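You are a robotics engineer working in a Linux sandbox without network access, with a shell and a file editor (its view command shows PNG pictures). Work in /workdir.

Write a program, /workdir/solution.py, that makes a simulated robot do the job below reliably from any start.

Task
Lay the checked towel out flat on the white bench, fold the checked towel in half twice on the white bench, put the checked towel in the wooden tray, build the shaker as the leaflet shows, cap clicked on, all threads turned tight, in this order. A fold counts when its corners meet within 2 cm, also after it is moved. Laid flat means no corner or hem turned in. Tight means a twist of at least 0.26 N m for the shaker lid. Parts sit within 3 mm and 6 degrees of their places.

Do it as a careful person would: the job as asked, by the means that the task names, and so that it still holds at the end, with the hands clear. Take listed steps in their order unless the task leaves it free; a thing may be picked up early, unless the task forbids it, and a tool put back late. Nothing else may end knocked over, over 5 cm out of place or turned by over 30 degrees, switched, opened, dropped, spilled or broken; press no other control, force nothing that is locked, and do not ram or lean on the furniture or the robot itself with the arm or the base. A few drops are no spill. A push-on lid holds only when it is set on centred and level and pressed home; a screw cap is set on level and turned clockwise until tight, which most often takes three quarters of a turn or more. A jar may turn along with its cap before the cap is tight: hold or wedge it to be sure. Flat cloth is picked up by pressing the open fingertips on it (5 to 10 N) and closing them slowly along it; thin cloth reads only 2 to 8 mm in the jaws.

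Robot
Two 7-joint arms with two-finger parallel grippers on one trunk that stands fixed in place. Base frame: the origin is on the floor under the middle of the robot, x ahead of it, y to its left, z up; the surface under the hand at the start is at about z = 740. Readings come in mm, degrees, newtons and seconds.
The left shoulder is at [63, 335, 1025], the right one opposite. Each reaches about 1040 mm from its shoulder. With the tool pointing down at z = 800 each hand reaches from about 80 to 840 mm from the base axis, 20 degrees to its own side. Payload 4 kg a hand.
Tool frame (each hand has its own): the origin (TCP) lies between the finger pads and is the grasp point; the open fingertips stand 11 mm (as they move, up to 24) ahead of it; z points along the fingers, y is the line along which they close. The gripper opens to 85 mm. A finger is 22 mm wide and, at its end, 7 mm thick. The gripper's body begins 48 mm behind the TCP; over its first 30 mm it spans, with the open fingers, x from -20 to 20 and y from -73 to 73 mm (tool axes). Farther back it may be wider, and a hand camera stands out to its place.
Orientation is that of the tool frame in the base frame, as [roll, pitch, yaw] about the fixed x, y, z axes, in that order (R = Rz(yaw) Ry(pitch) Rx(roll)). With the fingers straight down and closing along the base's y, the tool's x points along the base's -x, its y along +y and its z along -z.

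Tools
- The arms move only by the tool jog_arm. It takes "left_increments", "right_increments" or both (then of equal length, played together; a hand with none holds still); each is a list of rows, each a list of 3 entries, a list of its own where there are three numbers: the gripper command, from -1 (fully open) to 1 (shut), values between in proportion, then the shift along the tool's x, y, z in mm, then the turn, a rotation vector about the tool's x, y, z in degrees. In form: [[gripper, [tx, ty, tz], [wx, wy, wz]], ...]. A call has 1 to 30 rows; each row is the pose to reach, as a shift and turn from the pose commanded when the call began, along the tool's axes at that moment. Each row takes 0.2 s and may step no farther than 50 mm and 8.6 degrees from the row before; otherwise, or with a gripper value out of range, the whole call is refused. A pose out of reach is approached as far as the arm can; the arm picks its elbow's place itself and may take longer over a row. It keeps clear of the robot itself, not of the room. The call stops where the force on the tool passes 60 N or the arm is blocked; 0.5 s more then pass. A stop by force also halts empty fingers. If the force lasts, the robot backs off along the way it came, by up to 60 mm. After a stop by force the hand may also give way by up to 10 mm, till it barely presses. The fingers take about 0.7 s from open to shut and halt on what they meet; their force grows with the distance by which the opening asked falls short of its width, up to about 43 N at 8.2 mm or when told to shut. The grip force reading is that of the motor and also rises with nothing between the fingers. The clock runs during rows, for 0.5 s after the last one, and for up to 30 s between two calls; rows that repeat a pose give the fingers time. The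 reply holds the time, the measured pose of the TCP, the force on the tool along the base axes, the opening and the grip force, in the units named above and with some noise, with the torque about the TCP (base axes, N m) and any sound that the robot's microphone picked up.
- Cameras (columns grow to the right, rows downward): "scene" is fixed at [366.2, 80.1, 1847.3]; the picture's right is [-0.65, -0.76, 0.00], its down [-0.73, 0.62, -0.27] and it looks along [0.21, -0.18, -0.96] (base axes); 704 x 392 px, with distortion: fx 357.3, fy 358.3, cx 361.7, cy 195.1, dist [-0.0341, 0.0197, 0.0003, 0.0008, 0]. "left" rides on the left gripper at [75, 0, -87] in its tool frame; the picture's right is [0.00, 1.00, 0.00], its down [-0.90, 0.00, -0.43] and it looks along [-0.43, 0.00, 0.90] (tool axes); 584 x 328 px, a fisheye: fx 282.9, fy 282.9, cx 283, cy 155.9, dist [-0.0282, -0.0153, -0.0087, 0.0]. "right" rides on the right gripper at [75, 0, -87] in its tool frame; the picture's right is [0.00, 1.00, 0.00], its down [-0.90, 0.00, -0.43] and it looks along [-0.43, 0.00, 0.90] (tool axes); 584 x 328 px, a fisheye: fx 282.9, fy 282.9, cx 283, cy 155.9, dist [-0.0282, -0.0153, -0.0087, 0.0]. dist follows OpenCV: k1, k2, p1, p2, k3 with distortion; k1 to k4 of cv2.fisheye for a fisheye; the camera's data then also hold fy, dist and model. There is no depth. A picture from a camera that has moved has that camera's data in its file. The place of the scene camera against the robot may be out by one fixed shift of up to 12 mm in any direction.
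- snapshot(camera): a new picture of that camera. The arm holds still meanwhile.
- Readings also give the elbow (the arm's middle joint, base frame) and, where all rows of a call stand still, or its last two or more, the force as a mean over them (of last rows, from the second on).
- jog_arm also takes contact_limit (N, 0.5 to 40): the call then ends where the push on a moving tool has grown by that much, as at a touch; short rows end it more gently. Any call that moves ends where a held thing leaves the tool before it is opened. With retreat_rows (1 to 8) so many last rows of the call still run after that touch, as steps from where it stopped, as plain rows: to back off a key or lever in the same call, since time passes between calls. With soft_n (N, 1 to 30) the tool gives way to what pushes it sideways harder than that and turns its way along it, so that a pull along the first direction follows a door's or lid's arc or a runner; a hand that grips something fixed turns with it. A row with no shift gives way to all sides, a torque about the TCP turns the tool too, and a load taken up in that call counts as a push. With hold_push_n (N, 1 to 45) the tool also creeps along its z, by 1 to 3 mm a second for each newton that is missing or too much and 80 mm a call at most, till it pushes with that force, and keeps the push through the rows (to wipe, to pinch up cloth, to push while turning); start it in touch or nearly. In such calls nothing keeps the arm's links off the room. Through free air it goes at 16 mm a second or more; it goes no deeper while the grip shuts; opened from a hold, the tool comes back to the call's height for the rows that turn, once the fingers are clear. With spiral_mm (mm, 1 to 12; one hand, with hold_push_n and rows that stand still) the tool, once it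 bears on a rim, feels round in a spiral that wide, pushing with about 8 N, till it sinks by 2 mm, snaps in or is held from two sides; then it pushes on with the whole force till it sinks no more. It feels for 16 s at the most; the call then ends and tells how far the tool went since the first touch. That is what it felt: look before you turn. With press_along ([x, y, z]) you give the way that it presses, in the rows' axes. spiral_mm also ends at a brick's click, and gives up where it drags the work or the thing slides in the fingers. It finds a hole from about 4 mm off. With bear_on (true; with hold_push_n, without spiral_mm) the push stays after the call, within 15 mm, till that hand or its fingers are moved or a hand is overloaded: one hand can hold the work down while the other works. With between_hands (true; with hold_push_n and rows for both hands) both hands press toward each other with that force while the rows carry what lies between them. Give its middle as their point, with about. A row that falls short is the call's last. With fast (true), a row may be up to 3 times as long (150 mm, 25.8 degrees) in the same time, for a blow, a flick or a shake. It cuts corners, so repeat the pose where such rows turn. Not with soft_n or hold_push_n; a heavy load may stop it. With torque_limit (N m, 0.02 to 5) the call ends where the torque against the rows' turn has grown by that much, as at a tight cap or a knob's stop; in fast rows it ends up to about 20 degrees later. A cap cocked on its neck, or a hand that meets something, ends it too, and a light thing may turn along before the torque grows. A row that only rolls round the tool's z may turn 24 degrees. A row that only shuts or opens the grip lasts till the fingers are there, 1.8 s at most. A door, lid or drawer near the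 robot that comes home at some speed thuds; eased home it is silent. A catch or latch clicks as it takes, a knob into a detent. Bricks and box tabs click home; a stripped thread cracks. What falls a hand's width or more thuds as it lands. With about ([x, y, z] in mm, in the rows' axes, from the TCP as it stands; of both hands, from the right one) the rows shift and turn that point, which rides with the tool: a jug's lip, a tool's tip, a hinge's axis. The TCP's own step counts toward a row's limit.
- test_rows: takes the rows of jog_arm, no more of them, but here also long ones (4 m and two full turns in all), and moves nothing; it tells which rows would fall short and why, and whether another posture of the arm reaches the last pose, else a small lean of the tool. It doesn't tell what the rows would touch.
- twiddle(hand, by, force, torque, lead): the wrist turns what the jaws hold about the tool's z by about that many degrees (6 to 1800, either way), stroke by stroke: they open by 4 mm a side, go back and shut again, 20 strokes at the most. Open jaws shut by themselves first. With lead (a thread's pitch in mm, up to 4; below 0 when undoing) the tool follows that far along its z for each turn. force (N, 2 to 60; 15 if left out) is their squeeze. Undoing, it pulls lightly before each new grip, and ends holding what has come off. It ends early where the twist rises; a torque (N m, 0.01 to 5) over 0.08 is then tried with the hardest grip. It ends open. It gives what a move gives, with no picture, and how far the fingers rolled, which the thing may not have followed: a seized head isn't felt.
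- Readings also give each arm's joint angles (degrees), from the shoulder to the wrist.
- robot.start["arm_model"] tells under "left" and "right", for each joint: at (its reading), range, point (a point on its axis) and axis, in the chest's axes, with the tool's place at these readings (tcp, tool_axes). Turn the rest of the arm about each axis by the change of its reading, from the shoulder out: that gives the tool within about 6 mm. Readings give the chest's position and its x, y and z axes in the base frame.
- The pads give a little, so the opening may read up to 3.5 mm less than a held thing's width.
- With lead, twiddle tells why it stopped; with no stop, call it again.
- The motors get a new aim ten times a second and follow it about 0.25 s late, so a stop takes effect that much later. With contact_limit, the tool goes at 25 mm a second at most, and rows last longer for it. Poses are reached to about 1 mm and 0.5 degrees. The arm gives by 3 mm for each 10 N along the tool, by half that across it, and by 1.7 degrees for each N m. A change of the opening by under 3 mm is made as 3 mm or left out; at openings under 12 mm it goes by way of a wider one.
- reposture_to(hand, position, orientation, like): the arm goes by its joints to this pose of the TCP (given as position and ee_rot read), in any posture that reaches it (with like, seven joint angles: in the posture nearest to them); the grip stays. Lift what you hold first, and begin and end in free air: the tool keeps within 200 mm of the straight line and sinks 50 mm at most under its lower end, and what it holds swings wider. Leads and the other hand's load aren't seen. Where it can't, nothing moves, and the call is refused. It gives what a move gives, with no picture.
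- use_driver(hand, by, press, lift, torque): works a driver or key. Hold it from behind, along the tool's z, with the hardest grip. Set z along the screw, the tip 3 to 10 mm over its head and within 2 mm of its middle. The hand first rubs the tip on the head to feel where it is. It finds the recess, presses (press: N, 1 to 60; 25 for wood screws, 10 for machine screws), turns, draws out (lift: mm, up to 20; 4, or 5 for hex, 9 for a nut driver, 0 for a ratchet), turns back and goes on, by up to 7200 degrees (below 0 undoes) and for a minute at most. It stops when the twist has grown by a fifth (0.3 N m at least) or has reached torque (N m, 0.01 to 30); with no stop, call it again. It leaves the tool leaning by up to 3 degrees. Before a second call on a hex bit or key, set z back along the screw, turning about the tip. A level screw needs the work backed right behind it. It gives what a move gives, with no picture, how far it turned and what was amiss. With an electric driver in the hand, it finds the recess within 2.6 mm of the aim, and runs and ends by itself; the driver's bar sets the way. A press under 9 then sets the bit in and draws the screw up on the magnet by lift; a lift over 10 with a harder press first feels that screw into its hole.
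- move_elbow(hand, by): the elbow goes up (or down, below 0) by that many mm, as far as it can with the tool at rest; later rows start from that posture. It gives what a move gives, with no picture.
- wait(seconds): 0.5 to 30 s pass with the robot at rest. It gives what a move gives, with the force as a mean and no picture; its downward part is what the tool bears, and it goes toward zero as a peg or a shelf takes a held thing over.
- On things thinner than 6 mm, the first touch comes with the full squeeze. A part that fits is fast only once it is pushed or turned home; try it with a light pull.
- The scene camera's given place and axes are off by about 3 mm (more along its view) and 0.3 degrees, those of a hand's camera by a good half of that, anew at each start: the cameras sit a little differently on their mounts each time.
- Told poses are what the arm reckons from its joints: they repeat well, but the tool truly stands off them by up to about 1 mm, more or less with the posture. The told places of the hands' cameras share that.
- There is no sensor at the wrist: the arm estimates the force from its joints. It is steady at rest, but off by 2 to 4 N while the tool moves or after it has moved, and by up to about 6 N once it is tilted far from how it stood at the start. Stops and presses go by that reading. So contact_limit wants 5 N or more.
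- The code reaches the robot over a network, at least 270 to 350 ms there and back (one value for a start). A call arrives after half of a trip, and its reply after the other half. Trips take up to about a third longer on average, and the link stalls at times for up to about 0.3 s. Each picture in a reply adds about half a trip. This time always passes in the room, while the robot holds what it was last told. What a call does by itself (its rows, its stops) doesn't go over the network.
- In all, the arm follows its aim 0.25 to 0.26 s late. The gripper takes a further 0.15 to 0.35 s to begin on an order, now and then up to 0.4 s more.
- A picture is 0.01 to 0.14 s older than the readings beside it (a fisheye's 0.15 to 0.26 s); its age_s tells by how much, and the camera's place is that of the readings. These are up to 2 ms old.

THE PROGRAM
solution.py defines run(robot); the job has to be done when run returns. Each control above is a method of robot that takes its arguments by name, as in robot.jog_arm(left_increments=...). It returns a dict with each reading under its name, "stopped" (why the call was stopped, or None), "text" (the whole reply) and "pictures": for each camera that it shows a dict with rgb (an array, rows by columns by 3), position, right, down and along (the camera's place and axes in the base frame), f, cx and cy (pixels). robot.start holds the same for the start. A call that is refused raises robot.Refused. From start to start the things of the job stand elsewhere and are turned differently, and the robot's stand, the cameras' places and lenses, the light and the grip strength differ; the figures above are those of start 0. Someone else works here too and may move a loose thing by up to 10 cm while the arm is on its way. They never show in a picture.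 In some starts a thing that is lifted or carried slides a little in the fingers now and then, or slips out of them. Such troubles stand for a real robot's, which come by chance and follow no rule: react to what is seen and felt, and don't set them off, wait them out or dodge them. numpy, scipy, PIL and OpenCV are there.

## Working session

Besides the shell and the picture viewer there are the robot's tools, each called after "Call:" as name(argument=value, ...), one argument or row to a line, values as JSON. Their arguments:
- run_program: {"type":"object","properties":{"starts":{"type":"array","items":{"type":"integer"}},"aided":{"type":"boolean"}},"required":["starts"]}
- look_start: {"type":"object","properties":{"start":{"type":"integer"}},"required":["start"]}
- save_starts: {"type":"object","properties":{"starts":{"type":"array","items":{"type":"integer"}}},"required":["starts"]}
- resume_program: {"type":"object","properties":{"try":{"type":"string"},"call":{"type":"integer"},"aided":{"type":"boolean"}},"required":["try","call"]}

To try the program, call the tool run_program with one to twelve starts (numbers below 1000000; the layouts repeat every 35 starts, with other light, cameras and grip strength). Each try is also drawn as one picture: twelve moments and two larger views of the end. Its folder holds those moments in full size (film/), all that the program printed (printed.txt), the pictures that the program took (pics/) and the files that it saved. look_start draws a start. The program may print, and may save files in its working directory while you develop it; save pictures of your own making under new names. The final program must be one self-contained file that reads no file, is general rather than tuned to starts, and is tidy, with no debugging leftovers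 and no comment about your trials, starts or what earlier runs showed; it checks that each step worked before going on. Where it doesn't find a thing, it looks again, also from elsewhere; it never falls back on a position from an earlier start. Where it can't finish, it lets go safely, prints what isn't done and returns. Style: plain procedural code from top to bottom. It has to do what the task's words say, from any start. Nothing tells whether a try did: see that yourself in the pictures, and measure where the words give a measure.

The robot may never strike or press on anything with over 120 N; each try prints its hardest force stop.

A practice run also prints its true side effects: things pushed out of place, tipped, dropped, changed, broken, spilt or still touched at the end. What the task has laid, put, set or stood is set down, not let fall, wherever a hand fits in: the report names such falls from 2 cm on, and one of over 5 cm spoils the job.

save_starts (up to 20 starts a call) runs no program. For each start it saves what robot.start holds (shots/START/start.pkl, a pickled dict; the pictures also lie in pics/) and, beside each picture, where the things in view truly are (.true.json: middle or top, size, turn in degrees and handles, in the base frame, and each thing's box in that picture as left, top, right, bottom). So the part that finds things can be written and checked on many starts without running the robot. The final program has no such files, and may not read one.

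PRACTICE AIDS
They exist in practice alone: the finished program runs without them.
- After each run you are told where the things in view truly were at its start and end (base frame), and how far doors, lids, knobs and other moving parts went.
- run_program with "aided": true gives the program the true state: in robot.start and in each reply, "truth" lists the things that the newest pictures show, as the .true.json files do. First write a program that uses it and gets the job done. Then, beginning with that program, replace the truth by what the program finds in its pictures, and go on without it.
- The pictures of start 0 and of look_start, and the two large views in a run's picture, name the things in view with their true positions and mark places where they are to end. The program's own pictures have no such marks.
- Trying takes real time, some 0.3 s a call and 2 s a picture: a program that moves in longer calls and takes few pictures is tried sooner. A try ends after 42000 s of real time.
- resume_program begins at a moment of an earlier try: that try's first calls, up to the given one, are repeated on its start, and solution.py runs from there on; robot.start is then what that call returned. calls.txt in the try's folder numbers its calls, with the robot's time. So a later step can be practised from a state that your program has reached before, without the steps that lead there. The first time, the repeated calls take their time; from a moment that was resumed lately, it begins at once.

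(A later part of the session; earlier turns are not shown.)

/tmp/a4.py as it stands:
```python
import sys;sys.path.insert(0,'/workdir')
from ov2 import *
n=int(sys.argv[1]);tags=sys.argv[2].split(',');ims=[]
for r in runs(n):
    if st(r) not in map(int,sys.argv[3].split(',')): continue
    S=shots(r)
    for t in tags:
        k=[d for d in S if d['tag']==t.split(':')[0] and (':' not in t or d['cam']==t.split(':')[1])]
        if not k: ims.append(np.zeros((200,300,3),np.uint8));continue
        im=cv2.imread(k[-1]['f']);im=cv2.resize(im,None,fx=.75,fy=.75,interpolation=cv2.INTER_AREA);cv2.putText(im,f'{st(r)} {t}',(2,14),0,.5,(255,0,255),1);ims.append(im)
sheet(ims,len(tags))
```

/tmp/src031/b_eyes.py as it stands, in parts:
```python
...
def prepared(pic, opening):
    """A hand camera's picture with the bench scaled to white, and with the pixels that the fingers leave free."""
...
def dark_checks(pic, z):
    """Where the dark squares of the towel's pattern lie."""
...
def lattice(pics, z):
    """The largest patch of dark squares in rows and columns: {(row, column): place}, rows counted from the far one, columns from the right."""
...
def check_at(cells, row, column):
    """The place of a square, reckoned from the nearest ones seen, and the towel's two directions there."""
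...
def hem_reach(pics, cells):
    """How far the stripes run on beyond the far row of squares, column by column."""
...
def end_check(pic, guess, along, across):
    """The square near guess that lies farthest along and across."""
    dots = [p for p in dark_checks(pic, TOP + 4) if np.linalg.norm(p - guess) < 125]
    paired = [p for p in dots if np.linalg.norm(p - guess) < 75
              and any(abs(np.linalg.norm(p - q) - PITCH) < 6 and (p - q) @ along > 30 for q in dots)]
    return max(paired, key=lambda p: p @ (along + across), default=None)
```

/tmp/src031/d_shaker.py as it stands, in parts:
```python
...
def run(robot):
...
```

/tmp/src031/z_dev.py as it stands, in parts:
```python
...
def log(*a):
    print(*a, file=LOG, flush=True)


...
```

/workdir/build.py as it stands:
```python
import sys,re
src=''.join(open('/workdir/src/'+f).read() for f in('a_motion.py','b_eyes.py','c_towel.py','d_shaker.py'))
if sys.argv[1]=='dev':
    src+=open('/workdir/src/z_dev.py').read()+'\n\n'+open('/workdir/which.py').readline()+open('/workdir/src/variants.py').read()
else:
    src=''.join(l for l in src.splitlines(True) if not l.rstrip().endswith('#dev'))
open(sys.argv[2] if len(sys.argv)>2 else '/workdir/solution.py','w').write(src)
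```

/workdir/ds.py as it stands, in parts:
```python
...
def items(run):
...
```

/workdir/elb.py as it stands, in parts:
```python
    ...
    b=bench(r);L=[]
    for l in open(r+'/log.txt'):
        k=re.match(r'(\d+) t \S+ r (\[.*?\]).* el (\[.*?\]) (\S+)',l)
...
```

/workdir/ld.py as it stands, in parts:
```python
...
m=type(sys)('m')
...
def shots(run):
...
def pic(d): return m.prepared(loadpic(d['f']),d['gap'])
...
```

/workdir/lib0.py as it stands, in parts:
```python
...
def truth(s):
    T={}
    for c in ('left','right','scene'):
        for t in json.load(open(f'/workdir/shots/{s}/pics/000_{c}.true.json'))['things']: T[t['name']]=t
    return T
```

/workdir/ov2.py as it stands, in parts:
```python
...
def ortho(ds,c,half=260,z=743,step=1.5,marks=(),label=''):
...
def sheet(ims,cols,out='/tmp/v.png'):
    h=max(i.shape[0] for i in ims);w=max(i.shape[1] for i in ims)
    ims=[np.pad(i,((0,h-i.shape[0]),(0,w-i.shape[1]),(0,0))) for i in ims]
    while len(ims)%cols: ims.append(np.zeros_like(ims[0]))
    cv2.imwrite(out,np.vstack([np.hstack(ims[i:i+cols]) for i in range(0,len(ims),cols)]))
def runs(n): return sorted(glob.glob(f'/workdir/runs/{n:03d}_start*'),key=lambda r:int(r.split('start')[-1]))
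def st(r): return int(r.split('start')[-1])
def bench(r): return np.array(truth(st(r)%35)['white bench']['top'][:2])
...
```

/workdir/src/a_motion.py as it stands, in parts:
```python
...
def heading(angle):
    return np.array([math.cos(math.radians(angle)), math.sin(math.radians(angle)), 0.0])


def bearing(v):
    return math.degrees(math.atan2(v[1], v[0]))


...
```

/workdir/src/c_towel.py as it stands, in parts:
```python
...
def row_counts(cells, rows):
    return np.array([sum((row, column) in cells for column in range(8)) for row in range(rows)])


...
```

View /tmp/v.png

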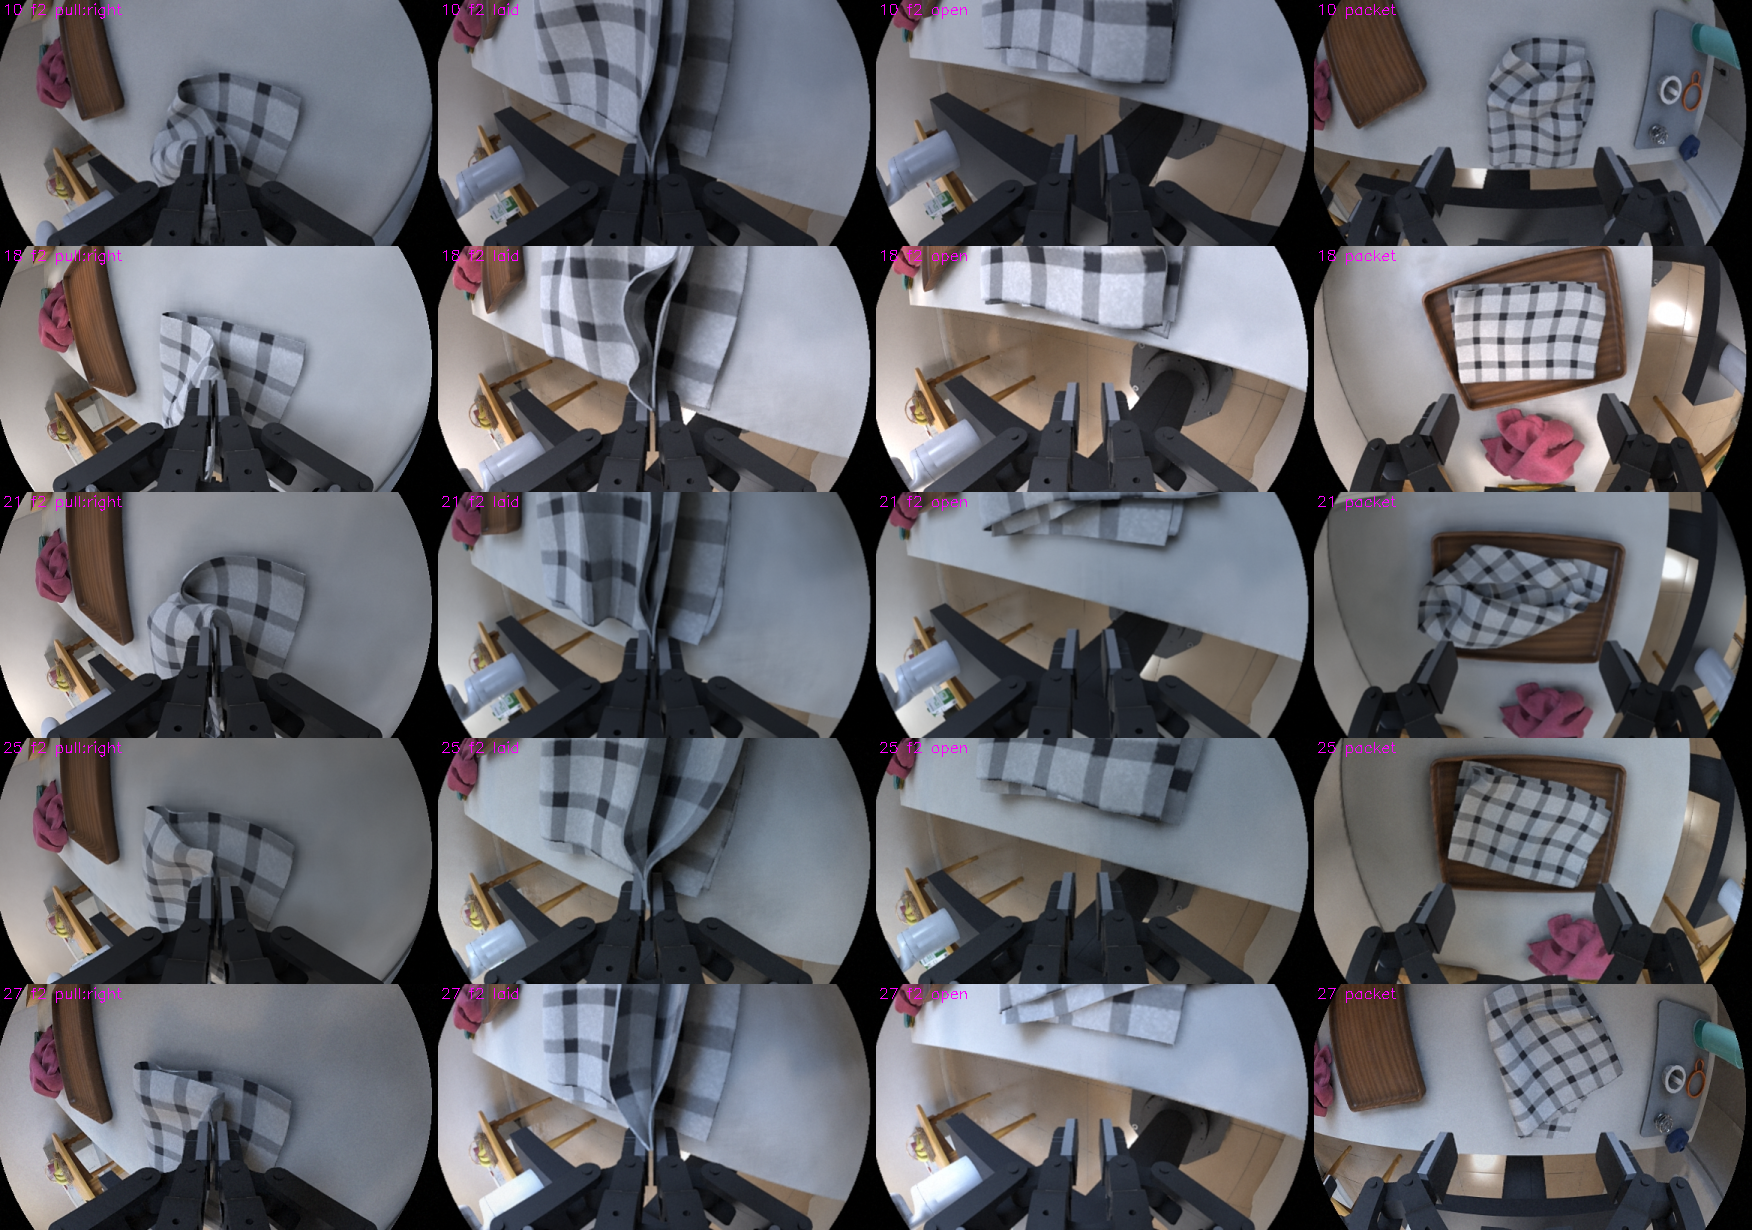

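```bash
cd /workdir; cat > /tmp/b1.py <<'E'
import sys;sys.path.insert(0,'/workdir')
from ov2 import *
import subprocess,importlib.util
subprocess.run('python3 build.py final /tmp/fin.py',shell=True)
sp=importlib.util.spec_from_file_location('fin','/tmp/fin.py');F=importlib.util.module_from_spec(sp);sp.loader.exec_module(F)
import re,json
for n in (30,31,32):
  for r in runs(n):
    S=[d for d in shots(r) if d['tag']=='flat'];L=open(r+'/log.txt').read()
    sc=re.search(r'>> scene (.*)',L)
    for a,b in zip(S[::2],S[1::2]):
        pics=[]
        for d in(a,b):
            j=json.load(open(d['f'][:-4]+'.json'));j['rgb']=cv2.imread(d['f'])[...,::-1];j.setdefault('f',j.get('fx'));pics.append(F.prepared(j,85))
        c=F.lattice(pics,742.5);lo=re.search(r'TW flat %d .*\]\] (\S+)'%a['n'],L)[1];T=a['T']
        print(n,st(r),lo,''.join(map(str,F.row_counts(c,12))),F.hem_reach(pics,c) if c else '', 'A',T[0].tolist(),'B',T[1].tolist(),'r0',[F.check_at(c,0,k)[0].round().astype(int).tolist() for k in(7,0)] if c else '','zDC',T[3][2],T[2][2],re.sub(r'\(array.*','',sc[1]).split(']',1)[1])
E
python3 /tmp/b1.py 2>&1 | cut -c1-200; cat ov2.py | head -30 | cut -c1-200
```

```text
30 9 0.92 888888888800 [10 14 10 24 22 42 20 20] A [692, -34, 741] B [712, -311, 741] r0 [[672, -49], [666, -317]] zDC 741 741  281.0 [700, 692] 
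30 11 1.0 888888888880 [14 14 34 34 36  8 34 28] A [719, -71, 741] B [731, -363, 741] r0 [[690, -73], [697, -343]] zDC 738 741  282.5 [724, 715] 
30 22 1.0 888888888880 [22 34 34 34 32 34 26 28] A [798, 43, 741] B [782, -261, 741] r0 [[765, 39], [771, -236]] zDC 741 741  328.8 [808, 808] 
31 0 1.0 888888888880 [14 20 32 30 34 10 18 16] A [755, 49, 741] B [757, -261, 741] r0 [[753, 43], [751, -226]] zDC 741 741  331.0 [772, 813] 
31 1 0.99 888888888810 [18 28 34 32 34  8 32 32] A [812, 45, 741] B [800, -261, 743] r0 [[783, 39], [783, -230]] zDC 729 729  382.9 [839, 806] 
31 9 0.96 888888888800 [34 34 34 32 32 34 32 30] A [698, -59, 743] B [692, -364, 741] r0 [[667, -66], [659, -340]] zDC 704 705  281.3 [700, 692] 
31 11 1.0 888888888870 [32 34 34 34 34 38 24 30] A [725, -46, 741] B [734, -358, 741] r0 [[695, -47], [696, -325]] zDC 736 741  282.4 [725, 717] 
31 12 0.95 888888888800 [18 24 34 32 34 36 32 24] A [744, 53, 747] B [724, -254, 741] r0 [[715, 47], [713, -224]] zDC 703 704  330.3 [774, 733] 
31 16 1.0 888888888880 [22 32 34 34 32 32 24 20] A [778, -3, 749] B [768, -309, 742] r0 [[746, -7], [738, -278]] zDC 741 740  330.1 [757, 757] 
31 17 1.0 888888888881 [34 36 36 34 32 34 30 30] A [675, -46, 741] B [687, -356, 741] r0 [[638, -52], [647, -325]] zDC 743 741  228.9 [670, 686] 
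31 22 1.0 888888888880 [20 26 34 32 34 36 24 22] A [796, 28, 752] B [783, -281, 741] r0 [[766, 23], [770, -249]] zDC 741 741  328.9 [808, 808] 
31 30 0.97 888888888800 [30 32 32 32 34 36 30 30] A [644, 46, 744] B [650, -264, 744] r0 [[617, 42], [615, -229]] zDC 704 707  232.3 [660, 635] 
32 2 0.99 888888888880 [16 16 14 18 34  8 22 22] A [859, -58, 741] B [840, -359, 744] r0 [[835, -66], [807, -329]] zDC 741 741  382.5 [833, 842] 
32 2 0.54 776400000000 [28 30 34  8 26 10  8 42] A [850, -61, 768] B [843, -359, 744] r0 [[826, -65], [809, -330]] zDC 741 741  382.5 [833, 842] 
32 9 0.95 888888888800 [32 34 34 34 34 36 28 30] A [699, -60, 741] B [694, -359, 741] r0 [[668, -63], [662, -342]] zDC 713 708  281.7 [703, 695] 
32 10 0.94 888888888800 [30 32 34 34 34  8 30 32] A [686, 50, 741] B [694, -261, 741] r0 [[654, 42], [657, -230]] zDC 697 704  278.2 [728, 679] 
32 14 0.99 688888888880 [20 14 32  8 14 16 20 18] A [763, 40, 741] B [760, -245, 741] r0 [[744, 38], [729, -226]] zDC 741 741  279.3 [754, 746] 
32 14 0.38 888500000000 [28 16 30  8  8 18 32 30] A [751, 47, 741] B [754, -255, 743] r0 [[722, 44], [725, -226]] zDC 741 741  279.3 [754, 746] 
32 14 0.88 888888888800 [28 34 34 32 34  8 18 18] A [730, 48, 741] B [755, -255, 751] r0 [[728, 43], [727, -227]] zDC 741 741  279.3 [754, 746] 
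32 17 1.0 888888888881 [20 32 36 34 34 34 32 32] A [677, -45, 745] B [663, -354, 741] r0 [[642, -54], [645, -323]] zDC 741 741  228.9 [670, 686] 
32 18 0.96 888888888880 [14 12 16 12 16 18 16 10] A [852, 88, 741] B [848, -205, 741] r0 [[841, 91], [818, -175]] zDC 741 741  382.1 [942, 942] 
32 18 0.58 788500000000 [ 8  8  8  8 18  8  8 36] A [843, 93, 774] B [851, -213, 752] r0 [[830, 89], [832, -182]] zDC 741 741  382.1 [942, 942] 
32 18 1.0 888888888880 [ 8 36 32 32 36 38 24 26] A [848, 82, 741] B [837, -210, 741] r0 [[820, 89], [820, -181]] zDC 741 741  382.1 [942, 942] 
32 20 0.97 888888888800 [30 32 34 34 34 36 32 24] A [650, -6, 746] B [654, -317, 741] r0 [[621, -13], [619, -282]] zDC 712 718  230.1 [647, 663] 
32 21 1.0 888888888880 [28  8 36 36 32 30 32 30] A [792, -8, 743] B [776, -308, 742] r0 [[761, -13], [755, -282]] zDC 741 741  328.3 [772, 821] 
32 23 0.99 888888888880 [32 32 32 22 32  8 30 28] A [804, -57, 741] B [808, -348, 741] r0 [[774, -63], [766, -332]] zDC 741 752  329.7 [797, 805] 
32 25 1.0 888888888880 [26 34 36 34 34 34 30 30] A [836, 1, 743] B [835, -307, 741] r0 [[811, -6], [809, -275]] zDC 741 741  382.2 [831, 856] 
32 27 1.0 888888888880 [24 34 36 36 32 34 32 32] A [842, 96, 741] B [839, -212, 741] r0 [[806, 92], [810, -181]] zDC 741 741  381.0 [836, 844] 
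32 30 0.99 888888888850 [26 32 32 32 34  8 36 36] A [661, 49, 756] B [662, -263, 743] r0 [[637, 43], [634, -228]] zDC 732 730  231.5 [651, 651] 
from ld import *
def ortho(ds,c,half=260,z=743,step=1.5,marks=(),label=''):
    pts=m.grid(c,half,z,step);ims=[];ws=[]
    for d in ds:
        p=pic(d);im=m.sample(p,pts);dist=np.linalg.norm(pts[...,:2]-p['position'][:2],axis=-1)
        ims.append(np.nan_to_num(im));ws.append(np.isfinite(im).all(-1)/(1+(dist/100)**8))
    ws=np.array(ws)+1e-12;im=(np.array(ims)*ws[...,None]).sum(0)/ws.sum(0)[...,None]
    im=np.ascontiguousarray(np.uint8(np.clip(im*220,0,255))[::-1,::-1,::-1]);n=im.shape[0]
    px=lambda q:(int(round(n-1-(q[1]-c[1]+half)/step)),int(round(n-1-(q[0]-c[0]+half)/step)))
    d=ds[-1]
    if 'T' in d:
        for q,t in zip(d['T'],'ABCD'): cv2.circle(im,px(q),3,(0,0,255),-1);cv2.putText(im,t,px(q),0,0.45,(0,0,255),1)
    for q,col in marks: cv2.drawMarker(im,px(q),col,cv2.MARKER_CROSS,8,1)
    cv2.putText(im,label,(2,12),0,0.45,(255,0,255),1)
    return im
def sheet(ims,cols,out='/tmp/v.png'):
    h=max(i.shape[0] for i in ims);w=max(i.shape[1] for i in ims)
    ims=[np.pad(i,((0,h-i.shape[0]),(0,w-i.shape[1]),(0,0))) for i in ims]
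    while len(ims)%cols: ims.append(np.zeros_like(ims[0]))
    cv2.imwrite(out,np.vstack([np.hstack(ims[i:i+cols]) for i in range(0,len(ims),cols)]))
def runs(n): return sorted(glob.glob(f'/workdir/runs/{n:03d}_start*'),key=lambda r:int(r.split('start')[-1]))
def st(r): return int(r.split('start')[-1])
def bench(r): return np.array(truth(st(r)%35)['white bench']['top'][:2])
def pairs(r,tags):
    S=shots(r);return [(a,b) for a,b in zip(S,S[1:]) if a['tag']==b['tag'] and a['tag'] in tags and a['cam']=='left' and b['cam']=='right' and b['n']==a['n']+1]
def oldpair(r,tag):
    import ds
    I=ds.items(r);k=[i for i,d in enumerate(I) if d['tag']==tag]
    return (I[k[0]-1],I[k[0]]) if k else None
```

```bash
cd /workdir; cat > /tmp/b2.py <<'E'
import sys;sys.path.insert(0,'/workdir')
from ov2 import *
t=truth(23);print({k:(v.get('top'),v.get('size'),v.get('yaw')) for k,v in t.items() if 'board' in k or 'tray' in k})
out=[]
for s in range(35):
    t=truth(s);b=np.array(t['white bench']['top'][:2]);edge=b[0]-350;mid=b[1]-306
    B=[v for k,v in t.items() if 'board' in k][0];T=t['linen tray']
    def rim(o,sx,sy,yaw):
        c=np.array(o['top'][:2]);u=m.heading(yaw)[:2];w=m.heading(yaw+90)[:2]
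        P=[c+a*u*sx/2+d*w*sy/2 for a,d in((-1,1),(-1,-1),(1,-1),(1,1),(-1,1))]
        return np.vstack([np.linspace(p,q,60) for p,q in zip(P,P[1:])])
    rb=rim(B,*B['size'][:2],B['yaw']);rt=rim(T,220,290,T['yaw'])
    f=lambda r,a,c:r[(r[:,0]>edge+a)&(r[:,0]<edge+c),1]
    t1=f(rt,-50,240).min();t2=f(rt,-50,465).min();need=min(40,mid+max(191-t1,161-t2));need=need if need>=8 else 0;t1+=need;t2+=need
    yf=min(mid-9,t2-157);y1=min(mid,t1-183)
    k=rb[:,1].argmax()
    out.append('%2d board %4d@x%3d near %4d | tray %3d %3d nudge %2d| flat clr %3d f1 clr %3d z%d'%(s,rb[k,1]-mid,rb[k,0]-edge,f(rb,-50,240).max()-mid,t1-mid,t2-mid,need,yf-157-rb[:,1].max(),y1-157-f(rb,-50,240).max(),B['top'][2]))
for a,b in zip(out[:18],out[18:]+['']): print(a,' ',b)
E
python3 /tmp/b2.py; python3 /tmp/a4.py 32 "flat:right,f1:right,f1:left" 23
```

```text
{'linen tray': ([622.0, 133.0, 746.0], [208.0, 278.0], -85.0), 'grey draining board': (None, [160.0, 270.0, 13.0], -90.0), 'wooden tray': (None, [220.0, 290.0, 25.0], -85.0)}Traceback (most recent call last):
  File "/tmp/b2.py", line 12, in <module>
    rb=rim(B,*B['size'][:2],B['yaw']);rt=rim(T,220,290,T['yaw'])
  File "/tmp/b2.py", line 9, in rim
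    c=np.array(o['top'][:2]);u=m.heading(yaw)[:2];w=m.heading(yaw+90)[:2]
               ~^^^^^^^
KeyError: 'top'
```

View /tmp/v.png

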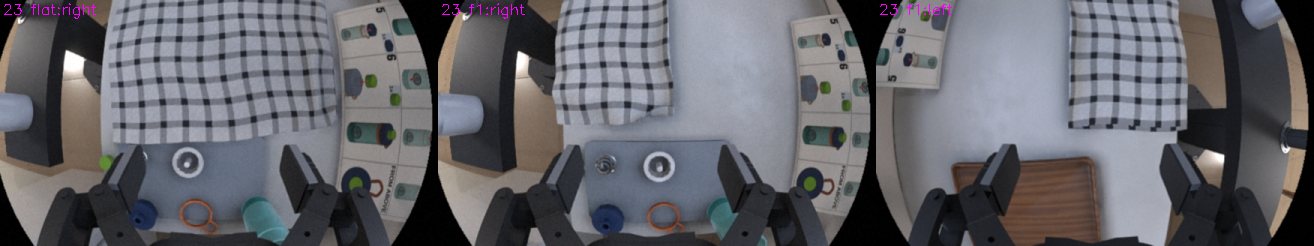

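```bash
cd /workdir; sed -i "s/c=np.array(o\['top'\]\[:2\])/c=np.array((o.get('top') or o['centre'])[:2])/; s/B\['top'\]\[2\]/B['size'][2]/; s/^t=truth(23).*//" /tmp/b2.py; python3 /tmp/b2.py
```

```text
 0 board -184@x335 near -187 | tray 191 191 nudge 23| flat clr  18 f1 clr  30 z13   18 board -196@x317 near -196 | tray 188 188 nudge  0| flat clr  30 f1 clr  39 z13
 1 board -184@x315 near -184 | tray 206 189 nudge  0| flat clr  18 f1 clr  27 z13   19 board -184@x315 near -184 | tray 198 176 nudge  0| flat clr  18 f1 clr  27 z13
 2 board -184@x315 near -184 | tray 235 202 nudge  0| flat clr  18 f1 clr  27 z13   20 board -180@x 35 near -180 | tray 188 181 nudge  0| flat clr  14 f1 clr  23 z13
 3 board -184@x315 near -184 | tray 184 184 nudge 40| flat clr  18 f1 clr  27 z13   21 board -197@x293 near -198 | tray 189 181 nudge 40| flat clr  31 f1 clr  41 z13
 4 board -184@x315 near -184 | tray 204 204 nudge  0| flat clr  18 f1 clr  27 z13   22 board -184@x315 near -184 | tray 200 197 nudge  0| flat clr  18 f1 clr  27 z13
 5 board -184@x315 near -184 | tray 191 191 nudge 16| flat clr  18 f1 clr  27 z13   23 board -184@x315 near -184 | tray 206 206 nudge  0| flat clr  18 f1 clr  27 z13
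 6 board -190@x326 near -193 | tray 235 227 nudge  0| flat clr  24 f1 clr  36 z13   24 board -184@x315 near -184 | tray 191 166 nudge 23| flat clr  18 f1 clr  27 z13
 7 board -182@x 39 near -182 | tray 242 161 nudge 15| flat clr  16 f1 clr  25 z13   25 board -184@x315 near -184 | tray 191 191 nudge 38| flat clr  18 f1 clr  27 z13
 8 board -184@x315 near -184 | tray 226 207 nudge  0| flat clr  18 f1 clr  27 z13   26 board -181@x317 near -181 | tray 181 181 nudge 40| flat clr  15 f1 clr  22 z13
 9 board -181@x324 near -181 | tray 226 219 nudge  0| flat clr  15 f1 clr  24 z13   27 board -183@x307 near -185 | tray 204 204 nudge  0| flat clr  17 f1 clr  28 z13
10 board -184@x315 near -184 | tray 191 191 nudge 37| flat clr  18 f1 clr  27 z13   28 board -185@x 62 near -185 | tray 185 185 nudge  0| flat clr  19 f1 clr  28 z13
11 board -184@x315 near -184 | tray 183 183 nudge 40| flat clr  18 f1 clr  27 z13   29 board -184@x315 near -184 | tray 203 161 nudge 12| flat clr  18 f1 clr  27 z13
12 board -180@x319 near -184 | tray 184 172 nudge  0| flat clr  14 f1 clr  27 z13   30 board -184@x315 near -184 | tray 189 175 nudge  0| flat clr  18 f1 clr  27 z13
13 board -184@x315 near -184 | tray 202 194 nudge  0| flat clr  18 f1 clr  27 z13   31 board -184@x315 near -184 | tray 221 221 nudge  0| flat clr  18 f1 clr  27 z13
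14 board -184@x315 near -184 | tray 193 193 nudge  0| flat clr  18 f1 clr  27 z13   32 board -190@x308 near -191 | tray 211 211 nudge  0| flat clr  24 f1 clr  34 z13
15 board -184@x315 near -184 | tray 191 191 nudge  0| flat clr  18 f1 clr  27 z13   33 board -184@x315 near -184 | tray 206 188 nudge  0| flat clr  18 f1 clr  27 z13
16 board -180@x313 near -182 | tray 190 190 nudge 40| flat clr  14 f1 clr  25 z13   34 board -184@x315 near -184 | tray 231 231 nudge  0| flat clr  18 f1 clr  27 z13
17 board -191@x310 near -191 | tray 189 189 nudge  0| flat clr  25 f1 clr  34 z13   
```

```bash
cd /workdir; cat > /tmp/b3.py <<'E'
import sys;sys.path.insert(0,'/workdir')
from ov2 import *
import re,json
from scipy.spatial.transform import Rotation as R
for n in (29,30,31,32):
  for r in runs(n):
    L=open(r+'/log.txt').read().split('\n');o=[]
    for i,l in enumerate(L):
        g=re.match(r'\d+ t \S+ l (\[.*?\]) (\[.*?\]) .* el (\[.*?\]) put_in_tray/grip_overhang',l)
        if g:
            p=np.array(json.loads(g[1]));z=R.from_euler('xyz',json.loads(g[2]),degrees=True).as_matrix()[:,2];w=p-309.5*z
            bad=''
            for x in L[i+1:i+4]:
                if re.match(r'\d+ ',x): break
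                k=re.search(r'meet the (\S+ \S+); short by (\S+)',x)
                if k: bad=k[1][:5]+k[2]
            o.append((p.round().astype(int).tolist(),w.round().astype(int).tolist(),g[3],bad))
    if o and o[0][0][0]<290: print(n,st(r),*['%s w%s e%s %s'%x for x in o[1:3]+[y for y in o[3:] if y[3]][:1]],sep=' | ')
E
python3 /tmp/b3.py | sed 's/, /,/g'; grep -l test_rows runs/*/calls.txt | head; grep -h -A3 test_rows runs/00*/log.txt runs/00*/printed.txt | head -10 | cut -c1-400
```

```text
30 | 9 | [269,-206,781] w[92,-206,1035] e[80,-6,1277]  | [270,-205,740] w[92,-205,994] e[76,-25,1250] 
31 | 9 | [269,-242,823] w[92,-243,1077] e[87,-3,1281] other42.0 | [269,-242,823] w[92,-243,1076] e[87,-3,1281] other5.0 | [269,-242,823] w[92,-243,1077] e[87,-3,1281] other29.0
31 | 11 | [271,-205,782] w[93,-205,1036] e[73,-6,1278]  | [271,-205,739] w[93,-205,993] e[69,-26,1250] 
31 | 17 | [217,-215,785] w[40,-215,1038] e[48,-8,1275] other4.0 | [217,-215,785] w[40,-215,1038] e[48,-8,1275] other5.0 | [217,-215,785] w[40,-215,1038] e[48,-8,1275] other17.0
32 | 9 | [268,-228,781] w[90,-141,1018] e[64,7,1294]  | [269,-247,741] w[91,-159,979] e[62,-20,1259] 
32 | 10 | [266,-128,781] w[87,-41,1019] e[87,35,1323]  | [265,-148,741] w[87,-61,978] e[88,1,1286]  | [249,-146,745] w[71,-59,983] e[79,4,1290] robot4.0
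32 | 14 | [267,-98,781] w[89,-11,1019] e[96,41,1329]  | [267,-118,741] w[89,-31,978] e[104,6,1290]  | [250,-115,746] w[72,-27,984] e[85,9,1296] robot6.0
32 | 20 | [217,-178,781] w[39,-91,1019] e[55,22,1311]  | [217,-187,762] w[39,-100,1000] e[53,7,1295] robot4.0 | [217,-187,763] w[39,-100,1000] e[53,7,1295] robot12.0
32 | 30 | [219,-105,781] w[41,-18,1019] e[45,38,1327]  | [219,-113,763] w[41,-26,1001] e[53,21,1310] robot5.0 | [219,-113,764] w[41,-26,1001] e[53,21,1311] robot12.0
runs/021_start0/calls.txt
```

```bash
cd /workdir; cat > /tmp/b4.py <<'E'
import sys;sys.path.insert(0,'/workdir')
from ov2 import *
ims=[]
for n in (31,32):
  for r in runs(n):
    S=[d for d in shots(r) if d['tag']=='t pushed']
    if not S: continue
    d=S[0];T=d['T'];p=pic(d);c=T[2,:2]+[50,50]
    dots=np.array(m.dark_checks(p,749)).reshape(-1,2);e=bench(r)[0]-350
    near=dots[(np.linalg.norm(dots-c,axis=1)<110)]
    ims.append(ortho([d],c,110,749,.8,marks=[(q,(0,255,0)) for q in near],label=f'{n}/{st(r)}'))
    s=m.end_check(p,T[2,:2]+[34,32],np.array([-1.,0]),np.array([0,-1.]))
    print(n,st(r),'C-edge',int(T[2,0]-e),'z',T[:,2].astype(int)-740,'sq-A',None if s is None else (s-T[0,:2]).round(),'sq-C',None if s is None else (s-T[2,:2]).round())
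sheet(ims,6)
E
python3 /tmp/b4.py
```

```text
31 0 C-edge -23 z [ 2 -5 -3  3] sq-A None sq-C None
31 1 C-edge -26 z [ 4 -3 -2  4] sq-A None sq-C None
31 9 C-edge -25 z [8 0 2 3] sq-A None sq-C None
31 11 C-edge -29 z [ 4 -8 -6  1] sq-A None sq-C None
31 12 C-edge -32 z [ 9 -3 -1  6] sq-A None sq-C None
31 16 C-edge -29 z [  4 -10  -8   2] sq-A None sq-C None
31 17 C-edge -19 z [3 1 2 1] sq-A None sq-C None
31 22 C-edge -26 z [ 8 -7 -7  4] sq-A None sq-C None
32 9 C-edge -13 z [5 1 2 4] sq-A [34.  2.] sq-C [36. -9.]
32 10 C-edge 13 z [1 1 2 3] sq-A [47. 79.] sq-C [45. 55.]
32 14 C-edge -24 z [ 14 -11   4  27] sq-A [37. 54.] sq-C [90. 17.]
32 18 C-edge -22 z [-9 -7 -4  3] sq-A [27. -3.] sq-C [20. -3.]
32 20 C-edge -15 z [ -9  -6  -5 -13] sq-A [31. -3.] sq-C [ 10. -17.]
32 21 C-edge -26 z [ 3  0 -2  1] sq-A [ 6. 90.] sq-C [94. -6.]
32 23 C-edge 40 z [1 1 1 1] sq-A [-41. 112.] sq-C [59. 76.]
32 25 C-edge -25 z [ 0 -6 -7 -3] sq-A [37. -6.] sq-C [27. -8.]
32 27 C-edge -12 z [2 1 3 1] sq-A [-44. 120.] sq-C [92. 45.]
32 30 C-edge -15 z [10  1  2  4] sq-A [35. -5.] sq-C [27. 11.]
```

View /tmp/v.png

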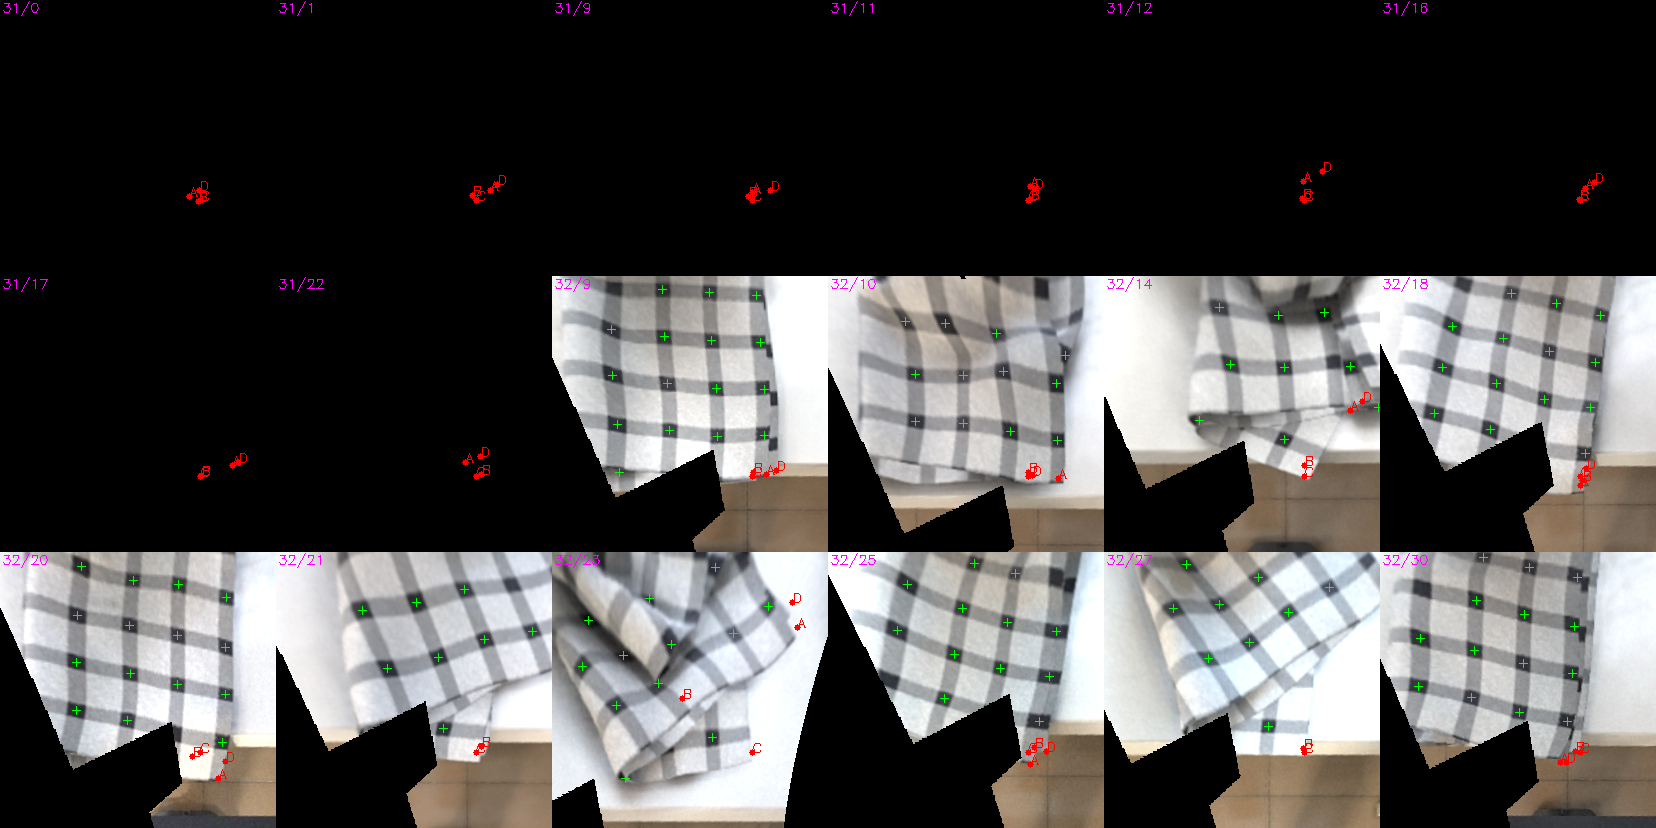

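```bash
cd /workdir; for r in runs/03[12]_*; do echo ${r#runs/} $(grep ">> rows" $r/log.txt | sed -n '2,3p' | sed 's/ *>> rows//; s/\[\([0-9] \)\{9\}[0-9]\]/&/; s/  */ /g' | tr '\n' '>'); done | grep '\[' ; cat > /tmp/b5.py <<'E'
import sys;sys.path.insert(0,'/workdir')
from ov2 import *
for n in (31,32):
  for r in runs(n):
    for tag in('packet','t pushed'):
      S=[d for d in shots(r) if d['tag']==tag]
      if not S or n==31 and tag!='packet': continue
      d=S[0];T=d['T'];c=m.lattice([pic(d)],749)
      if not c: print(n,st(r),tag,'none',end=' | ');continue
      I=np.array(list(c));cnt=np.bincount(I[:,0]);row=np.flatnonzero(cnt>=2)[-1];sq,al,ac=m.check_at(c,row,0)
      print(n,st(r),tag,cnt,np.bincount(I[:,1]),(sq-T[0,:2]).round(),round(m.bearing(al)),end=' | ')
    print()
E
python3 /tmp/b5.py | grep .
```

```text
031_start0 [8 8 8 8 5 1 0 0 0 0] [32 32 12 8 36 36 34 34]> [8 8 8 8 8 8 8 8 8 8] [14 20 32 30 34 10 18 16]>
031_start1 [8 8 8 8 4 2 0 0 0 0] [34 34 34 34 34 36 36 32]> [8 8 8 8 8 8 8 8 8 8] [18 28 34 32 34 8 32 32]>
031_start11 [8 8 8 8 8 2 0 0 0 0] [32 34 34 32 34 36 34 34]> [8 8 8 8 8 8 8 8 8 8] [32 34 34 34 34 38 24 30]>
031_start12 [8 8 8 8 5 3 0 0 0 0] [34 34 34 34 34 36 34 32]> [8 8 8 8 8 8 8 8 8 8] [18 24 34 32 34 36 32 24]>
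031_start16 [8 8 8 8 4 2 0 0 0 0] [34 34 34 34 34 36 36 32]> [8 8 8 8 8 8 8 8 8 8] [22 32 34 34 32 32 24 20]>
031_start17 [8 8 8 8 7 3 0 0 0 0] [32 36 34 34 32 34 34 32]> [8 8 8 8 8 8 8 8 8 8] [34 36 36 34 32 34 30 30]>
031_start22 [8 8 8 8 3 4 0 0 0 0] [34 34 38 30 34 36 36 34]> [8 8 8 8 8 8 8 8 8 8] [20 26 34 32 34 36 24 22]>
031_start30 [8 8 8 8 6 3 0 0 0 0] [34 34 34 34 34 36 36 34]> [8 8 8 8 8 8 8 8 8 8] [30 32 32 32 34 36 30 30]>
031_start9 [8 8 8 8 4 1 0 0 0 0] [34 34 36 34 34 36 34 34]> [8 8 8 8 8 8 8 8 8 8] [34 34 34 32 32 34 32 30]>
032_start10 [8 8 8 8 6 3 0 0 0 0] [34 34 32 8 14 36 34 34]> [8 8 8 8 8 8 8 8 8 8] [30 32 34 34 34 8 30 32]>
032_start14 [6 8 8 8 4 2 0 0 0 0] [32 14 12 8 14 16 14 24]> [6 8 8 8 8 8 8 8 8 8] [20 14 32 8 14 16 20 18]>
032_start17 [8 8 8 8 4 2 0 0 0 0] [34 34 34 34 34 36 36 32]> [8 8 8 8 8 8 8 8 8 8] [20 32 36 34 34 34 32 32]>
032_start18 [8 8 8 8 4 0 0 0 0 0] [32 34 32 34 34 36 36 34]> [8 8 8 8 8 8 8 8 8 8] [14 12 16 12 16 18 16 10]>
032_start2 [8 8 8 8 6 2 0 0 0 0] [34 34 32 32 34 36 36 34]> [8 8 8 8 8 8 8 8 8 8] [16 16 14 18 34 8 22 22]>
032_start20 [8 8 8 8 4 3 0 0 0 0] [34 34 34 32 34 38 36 32]> [8 8 8 8 8 8 8 8 8 8] [30 32 34 34 34 36 32 24]>
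032_start21 [8 8 8 8 6 2 0 0 0 0] [34 38 36 32 32 34 36 34]> [8 8 8 8 8 8 8 8 8 8] [28 8 36 36 32 30 32 30]>
032_start23 [7 8 8 8 5 1 0 0 0 0] [34 34 8 8 8 16 24 32]> [8 8 8 8 8 8 8 8 8 8] [32 32 32 22 32 8 30 28]>
032_start25 [8 8 8 8 7 3 0 0 0 0] [34 34 36 34 34 36 36 34]> [8 8 8 8 8 8 8 8 8 8] [26 34 36 34 34 34 30 30]>
032_start27 [8 8 8 8 4 2 0 0 0 0] [34 34 34 34 34 36 34 32]> [8 8 8 8 8 8 8 8 8 8] [24 34 36 36 32 34 32 32]>
032_start30 [8 8 8 8 5 2 0 0 0 0] [32 34 34 32 36 36 34 34]> [8 8 8 8 8 8 8 8 8 8] [26 32 32 32 34 8 36 36]>
032_start9 [8 8 8 8 5 1 0 0 0 0] [34 34 34 34 32 36 36 34]> [8 8 8 8 8 8 8 8 8 8] [32 34 34 34 34 36 28 30]>
31 0 packet [2 4 4 4 4] [5 5 4 4] [37. -3.] -8 | 
31 1 packet [2 4 4 4 4] [5 5 4 4] [38.  1.] -7 | 
31 9 packet [2 4 4 4 4] [5 5 4 4] [ 30. -11.] -11 | 
31 11 packet [1 4 4 4 4] [5 4 4 4] [36.  3.] -6 | 
31 12 packet [1 4 4 4 4] [5 4 4 4] [36. -7.] -5 | 
31 16 packet [2 4 4 4 4] [5 5 4 4] [37.  1.] -8 | 
31 17 packet [2 3 3 4 4] [5 5 3 3] [39.  3.] -9 | 
31 22 packet [1 4 4 4 4] [5 4 4 4] [35. -2.] 1 | 
32 9 packet [2 4 4 4 4 4] [5 6 6 5] [31.  3.] 5 | 32 9 t pushed [1 2 4 4 4 4 1] [5 6 4 5] [31.  1.] 3 | 
32 10 packet none | 32 10 t pushed [1 3 4 4] [2 3 3 4] [31.  1.] 6 | 
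32 14 packet none | 32 14 t pushed none | 
32 18 packet [3 4 4 4 4 4] [6 6 6 5] [32.  1.] -10 | 32 18 t pushed [4 4 4 4 3] [5 4 5 5] [25. -4.] -8 | 
32 20 packet [5 5 4 4 3] [4 5 5 5 2] [38.  1.] -2 | 32 20 t pushed [3 4 4 4 3] [5 4 5 4] [29. -4.] -2 | 
32 21 packet [5 5 5] [3 3 3 3 3] [35. 14.] 22 | 32 21 t pushed none | 
32 23 packet none | 32 23 t pushed none | 
32 25 packet [3 4 4 4 4 4] [6 6 6 5] [33. -7.] -13 | 32 25 t pushed [4 4 4 4 2] [5 4 5 4] [35. -7.] -11 | 
32 27 packet none | 32 27 t pushed none | 
32 30 packet [4 4 4 4 4] [5 5 5 5] [35. -5.] -5 | 32 30 t pushed [2 3 4 4 4] [5 5 4 3] [33. -5.] -4 | 
```

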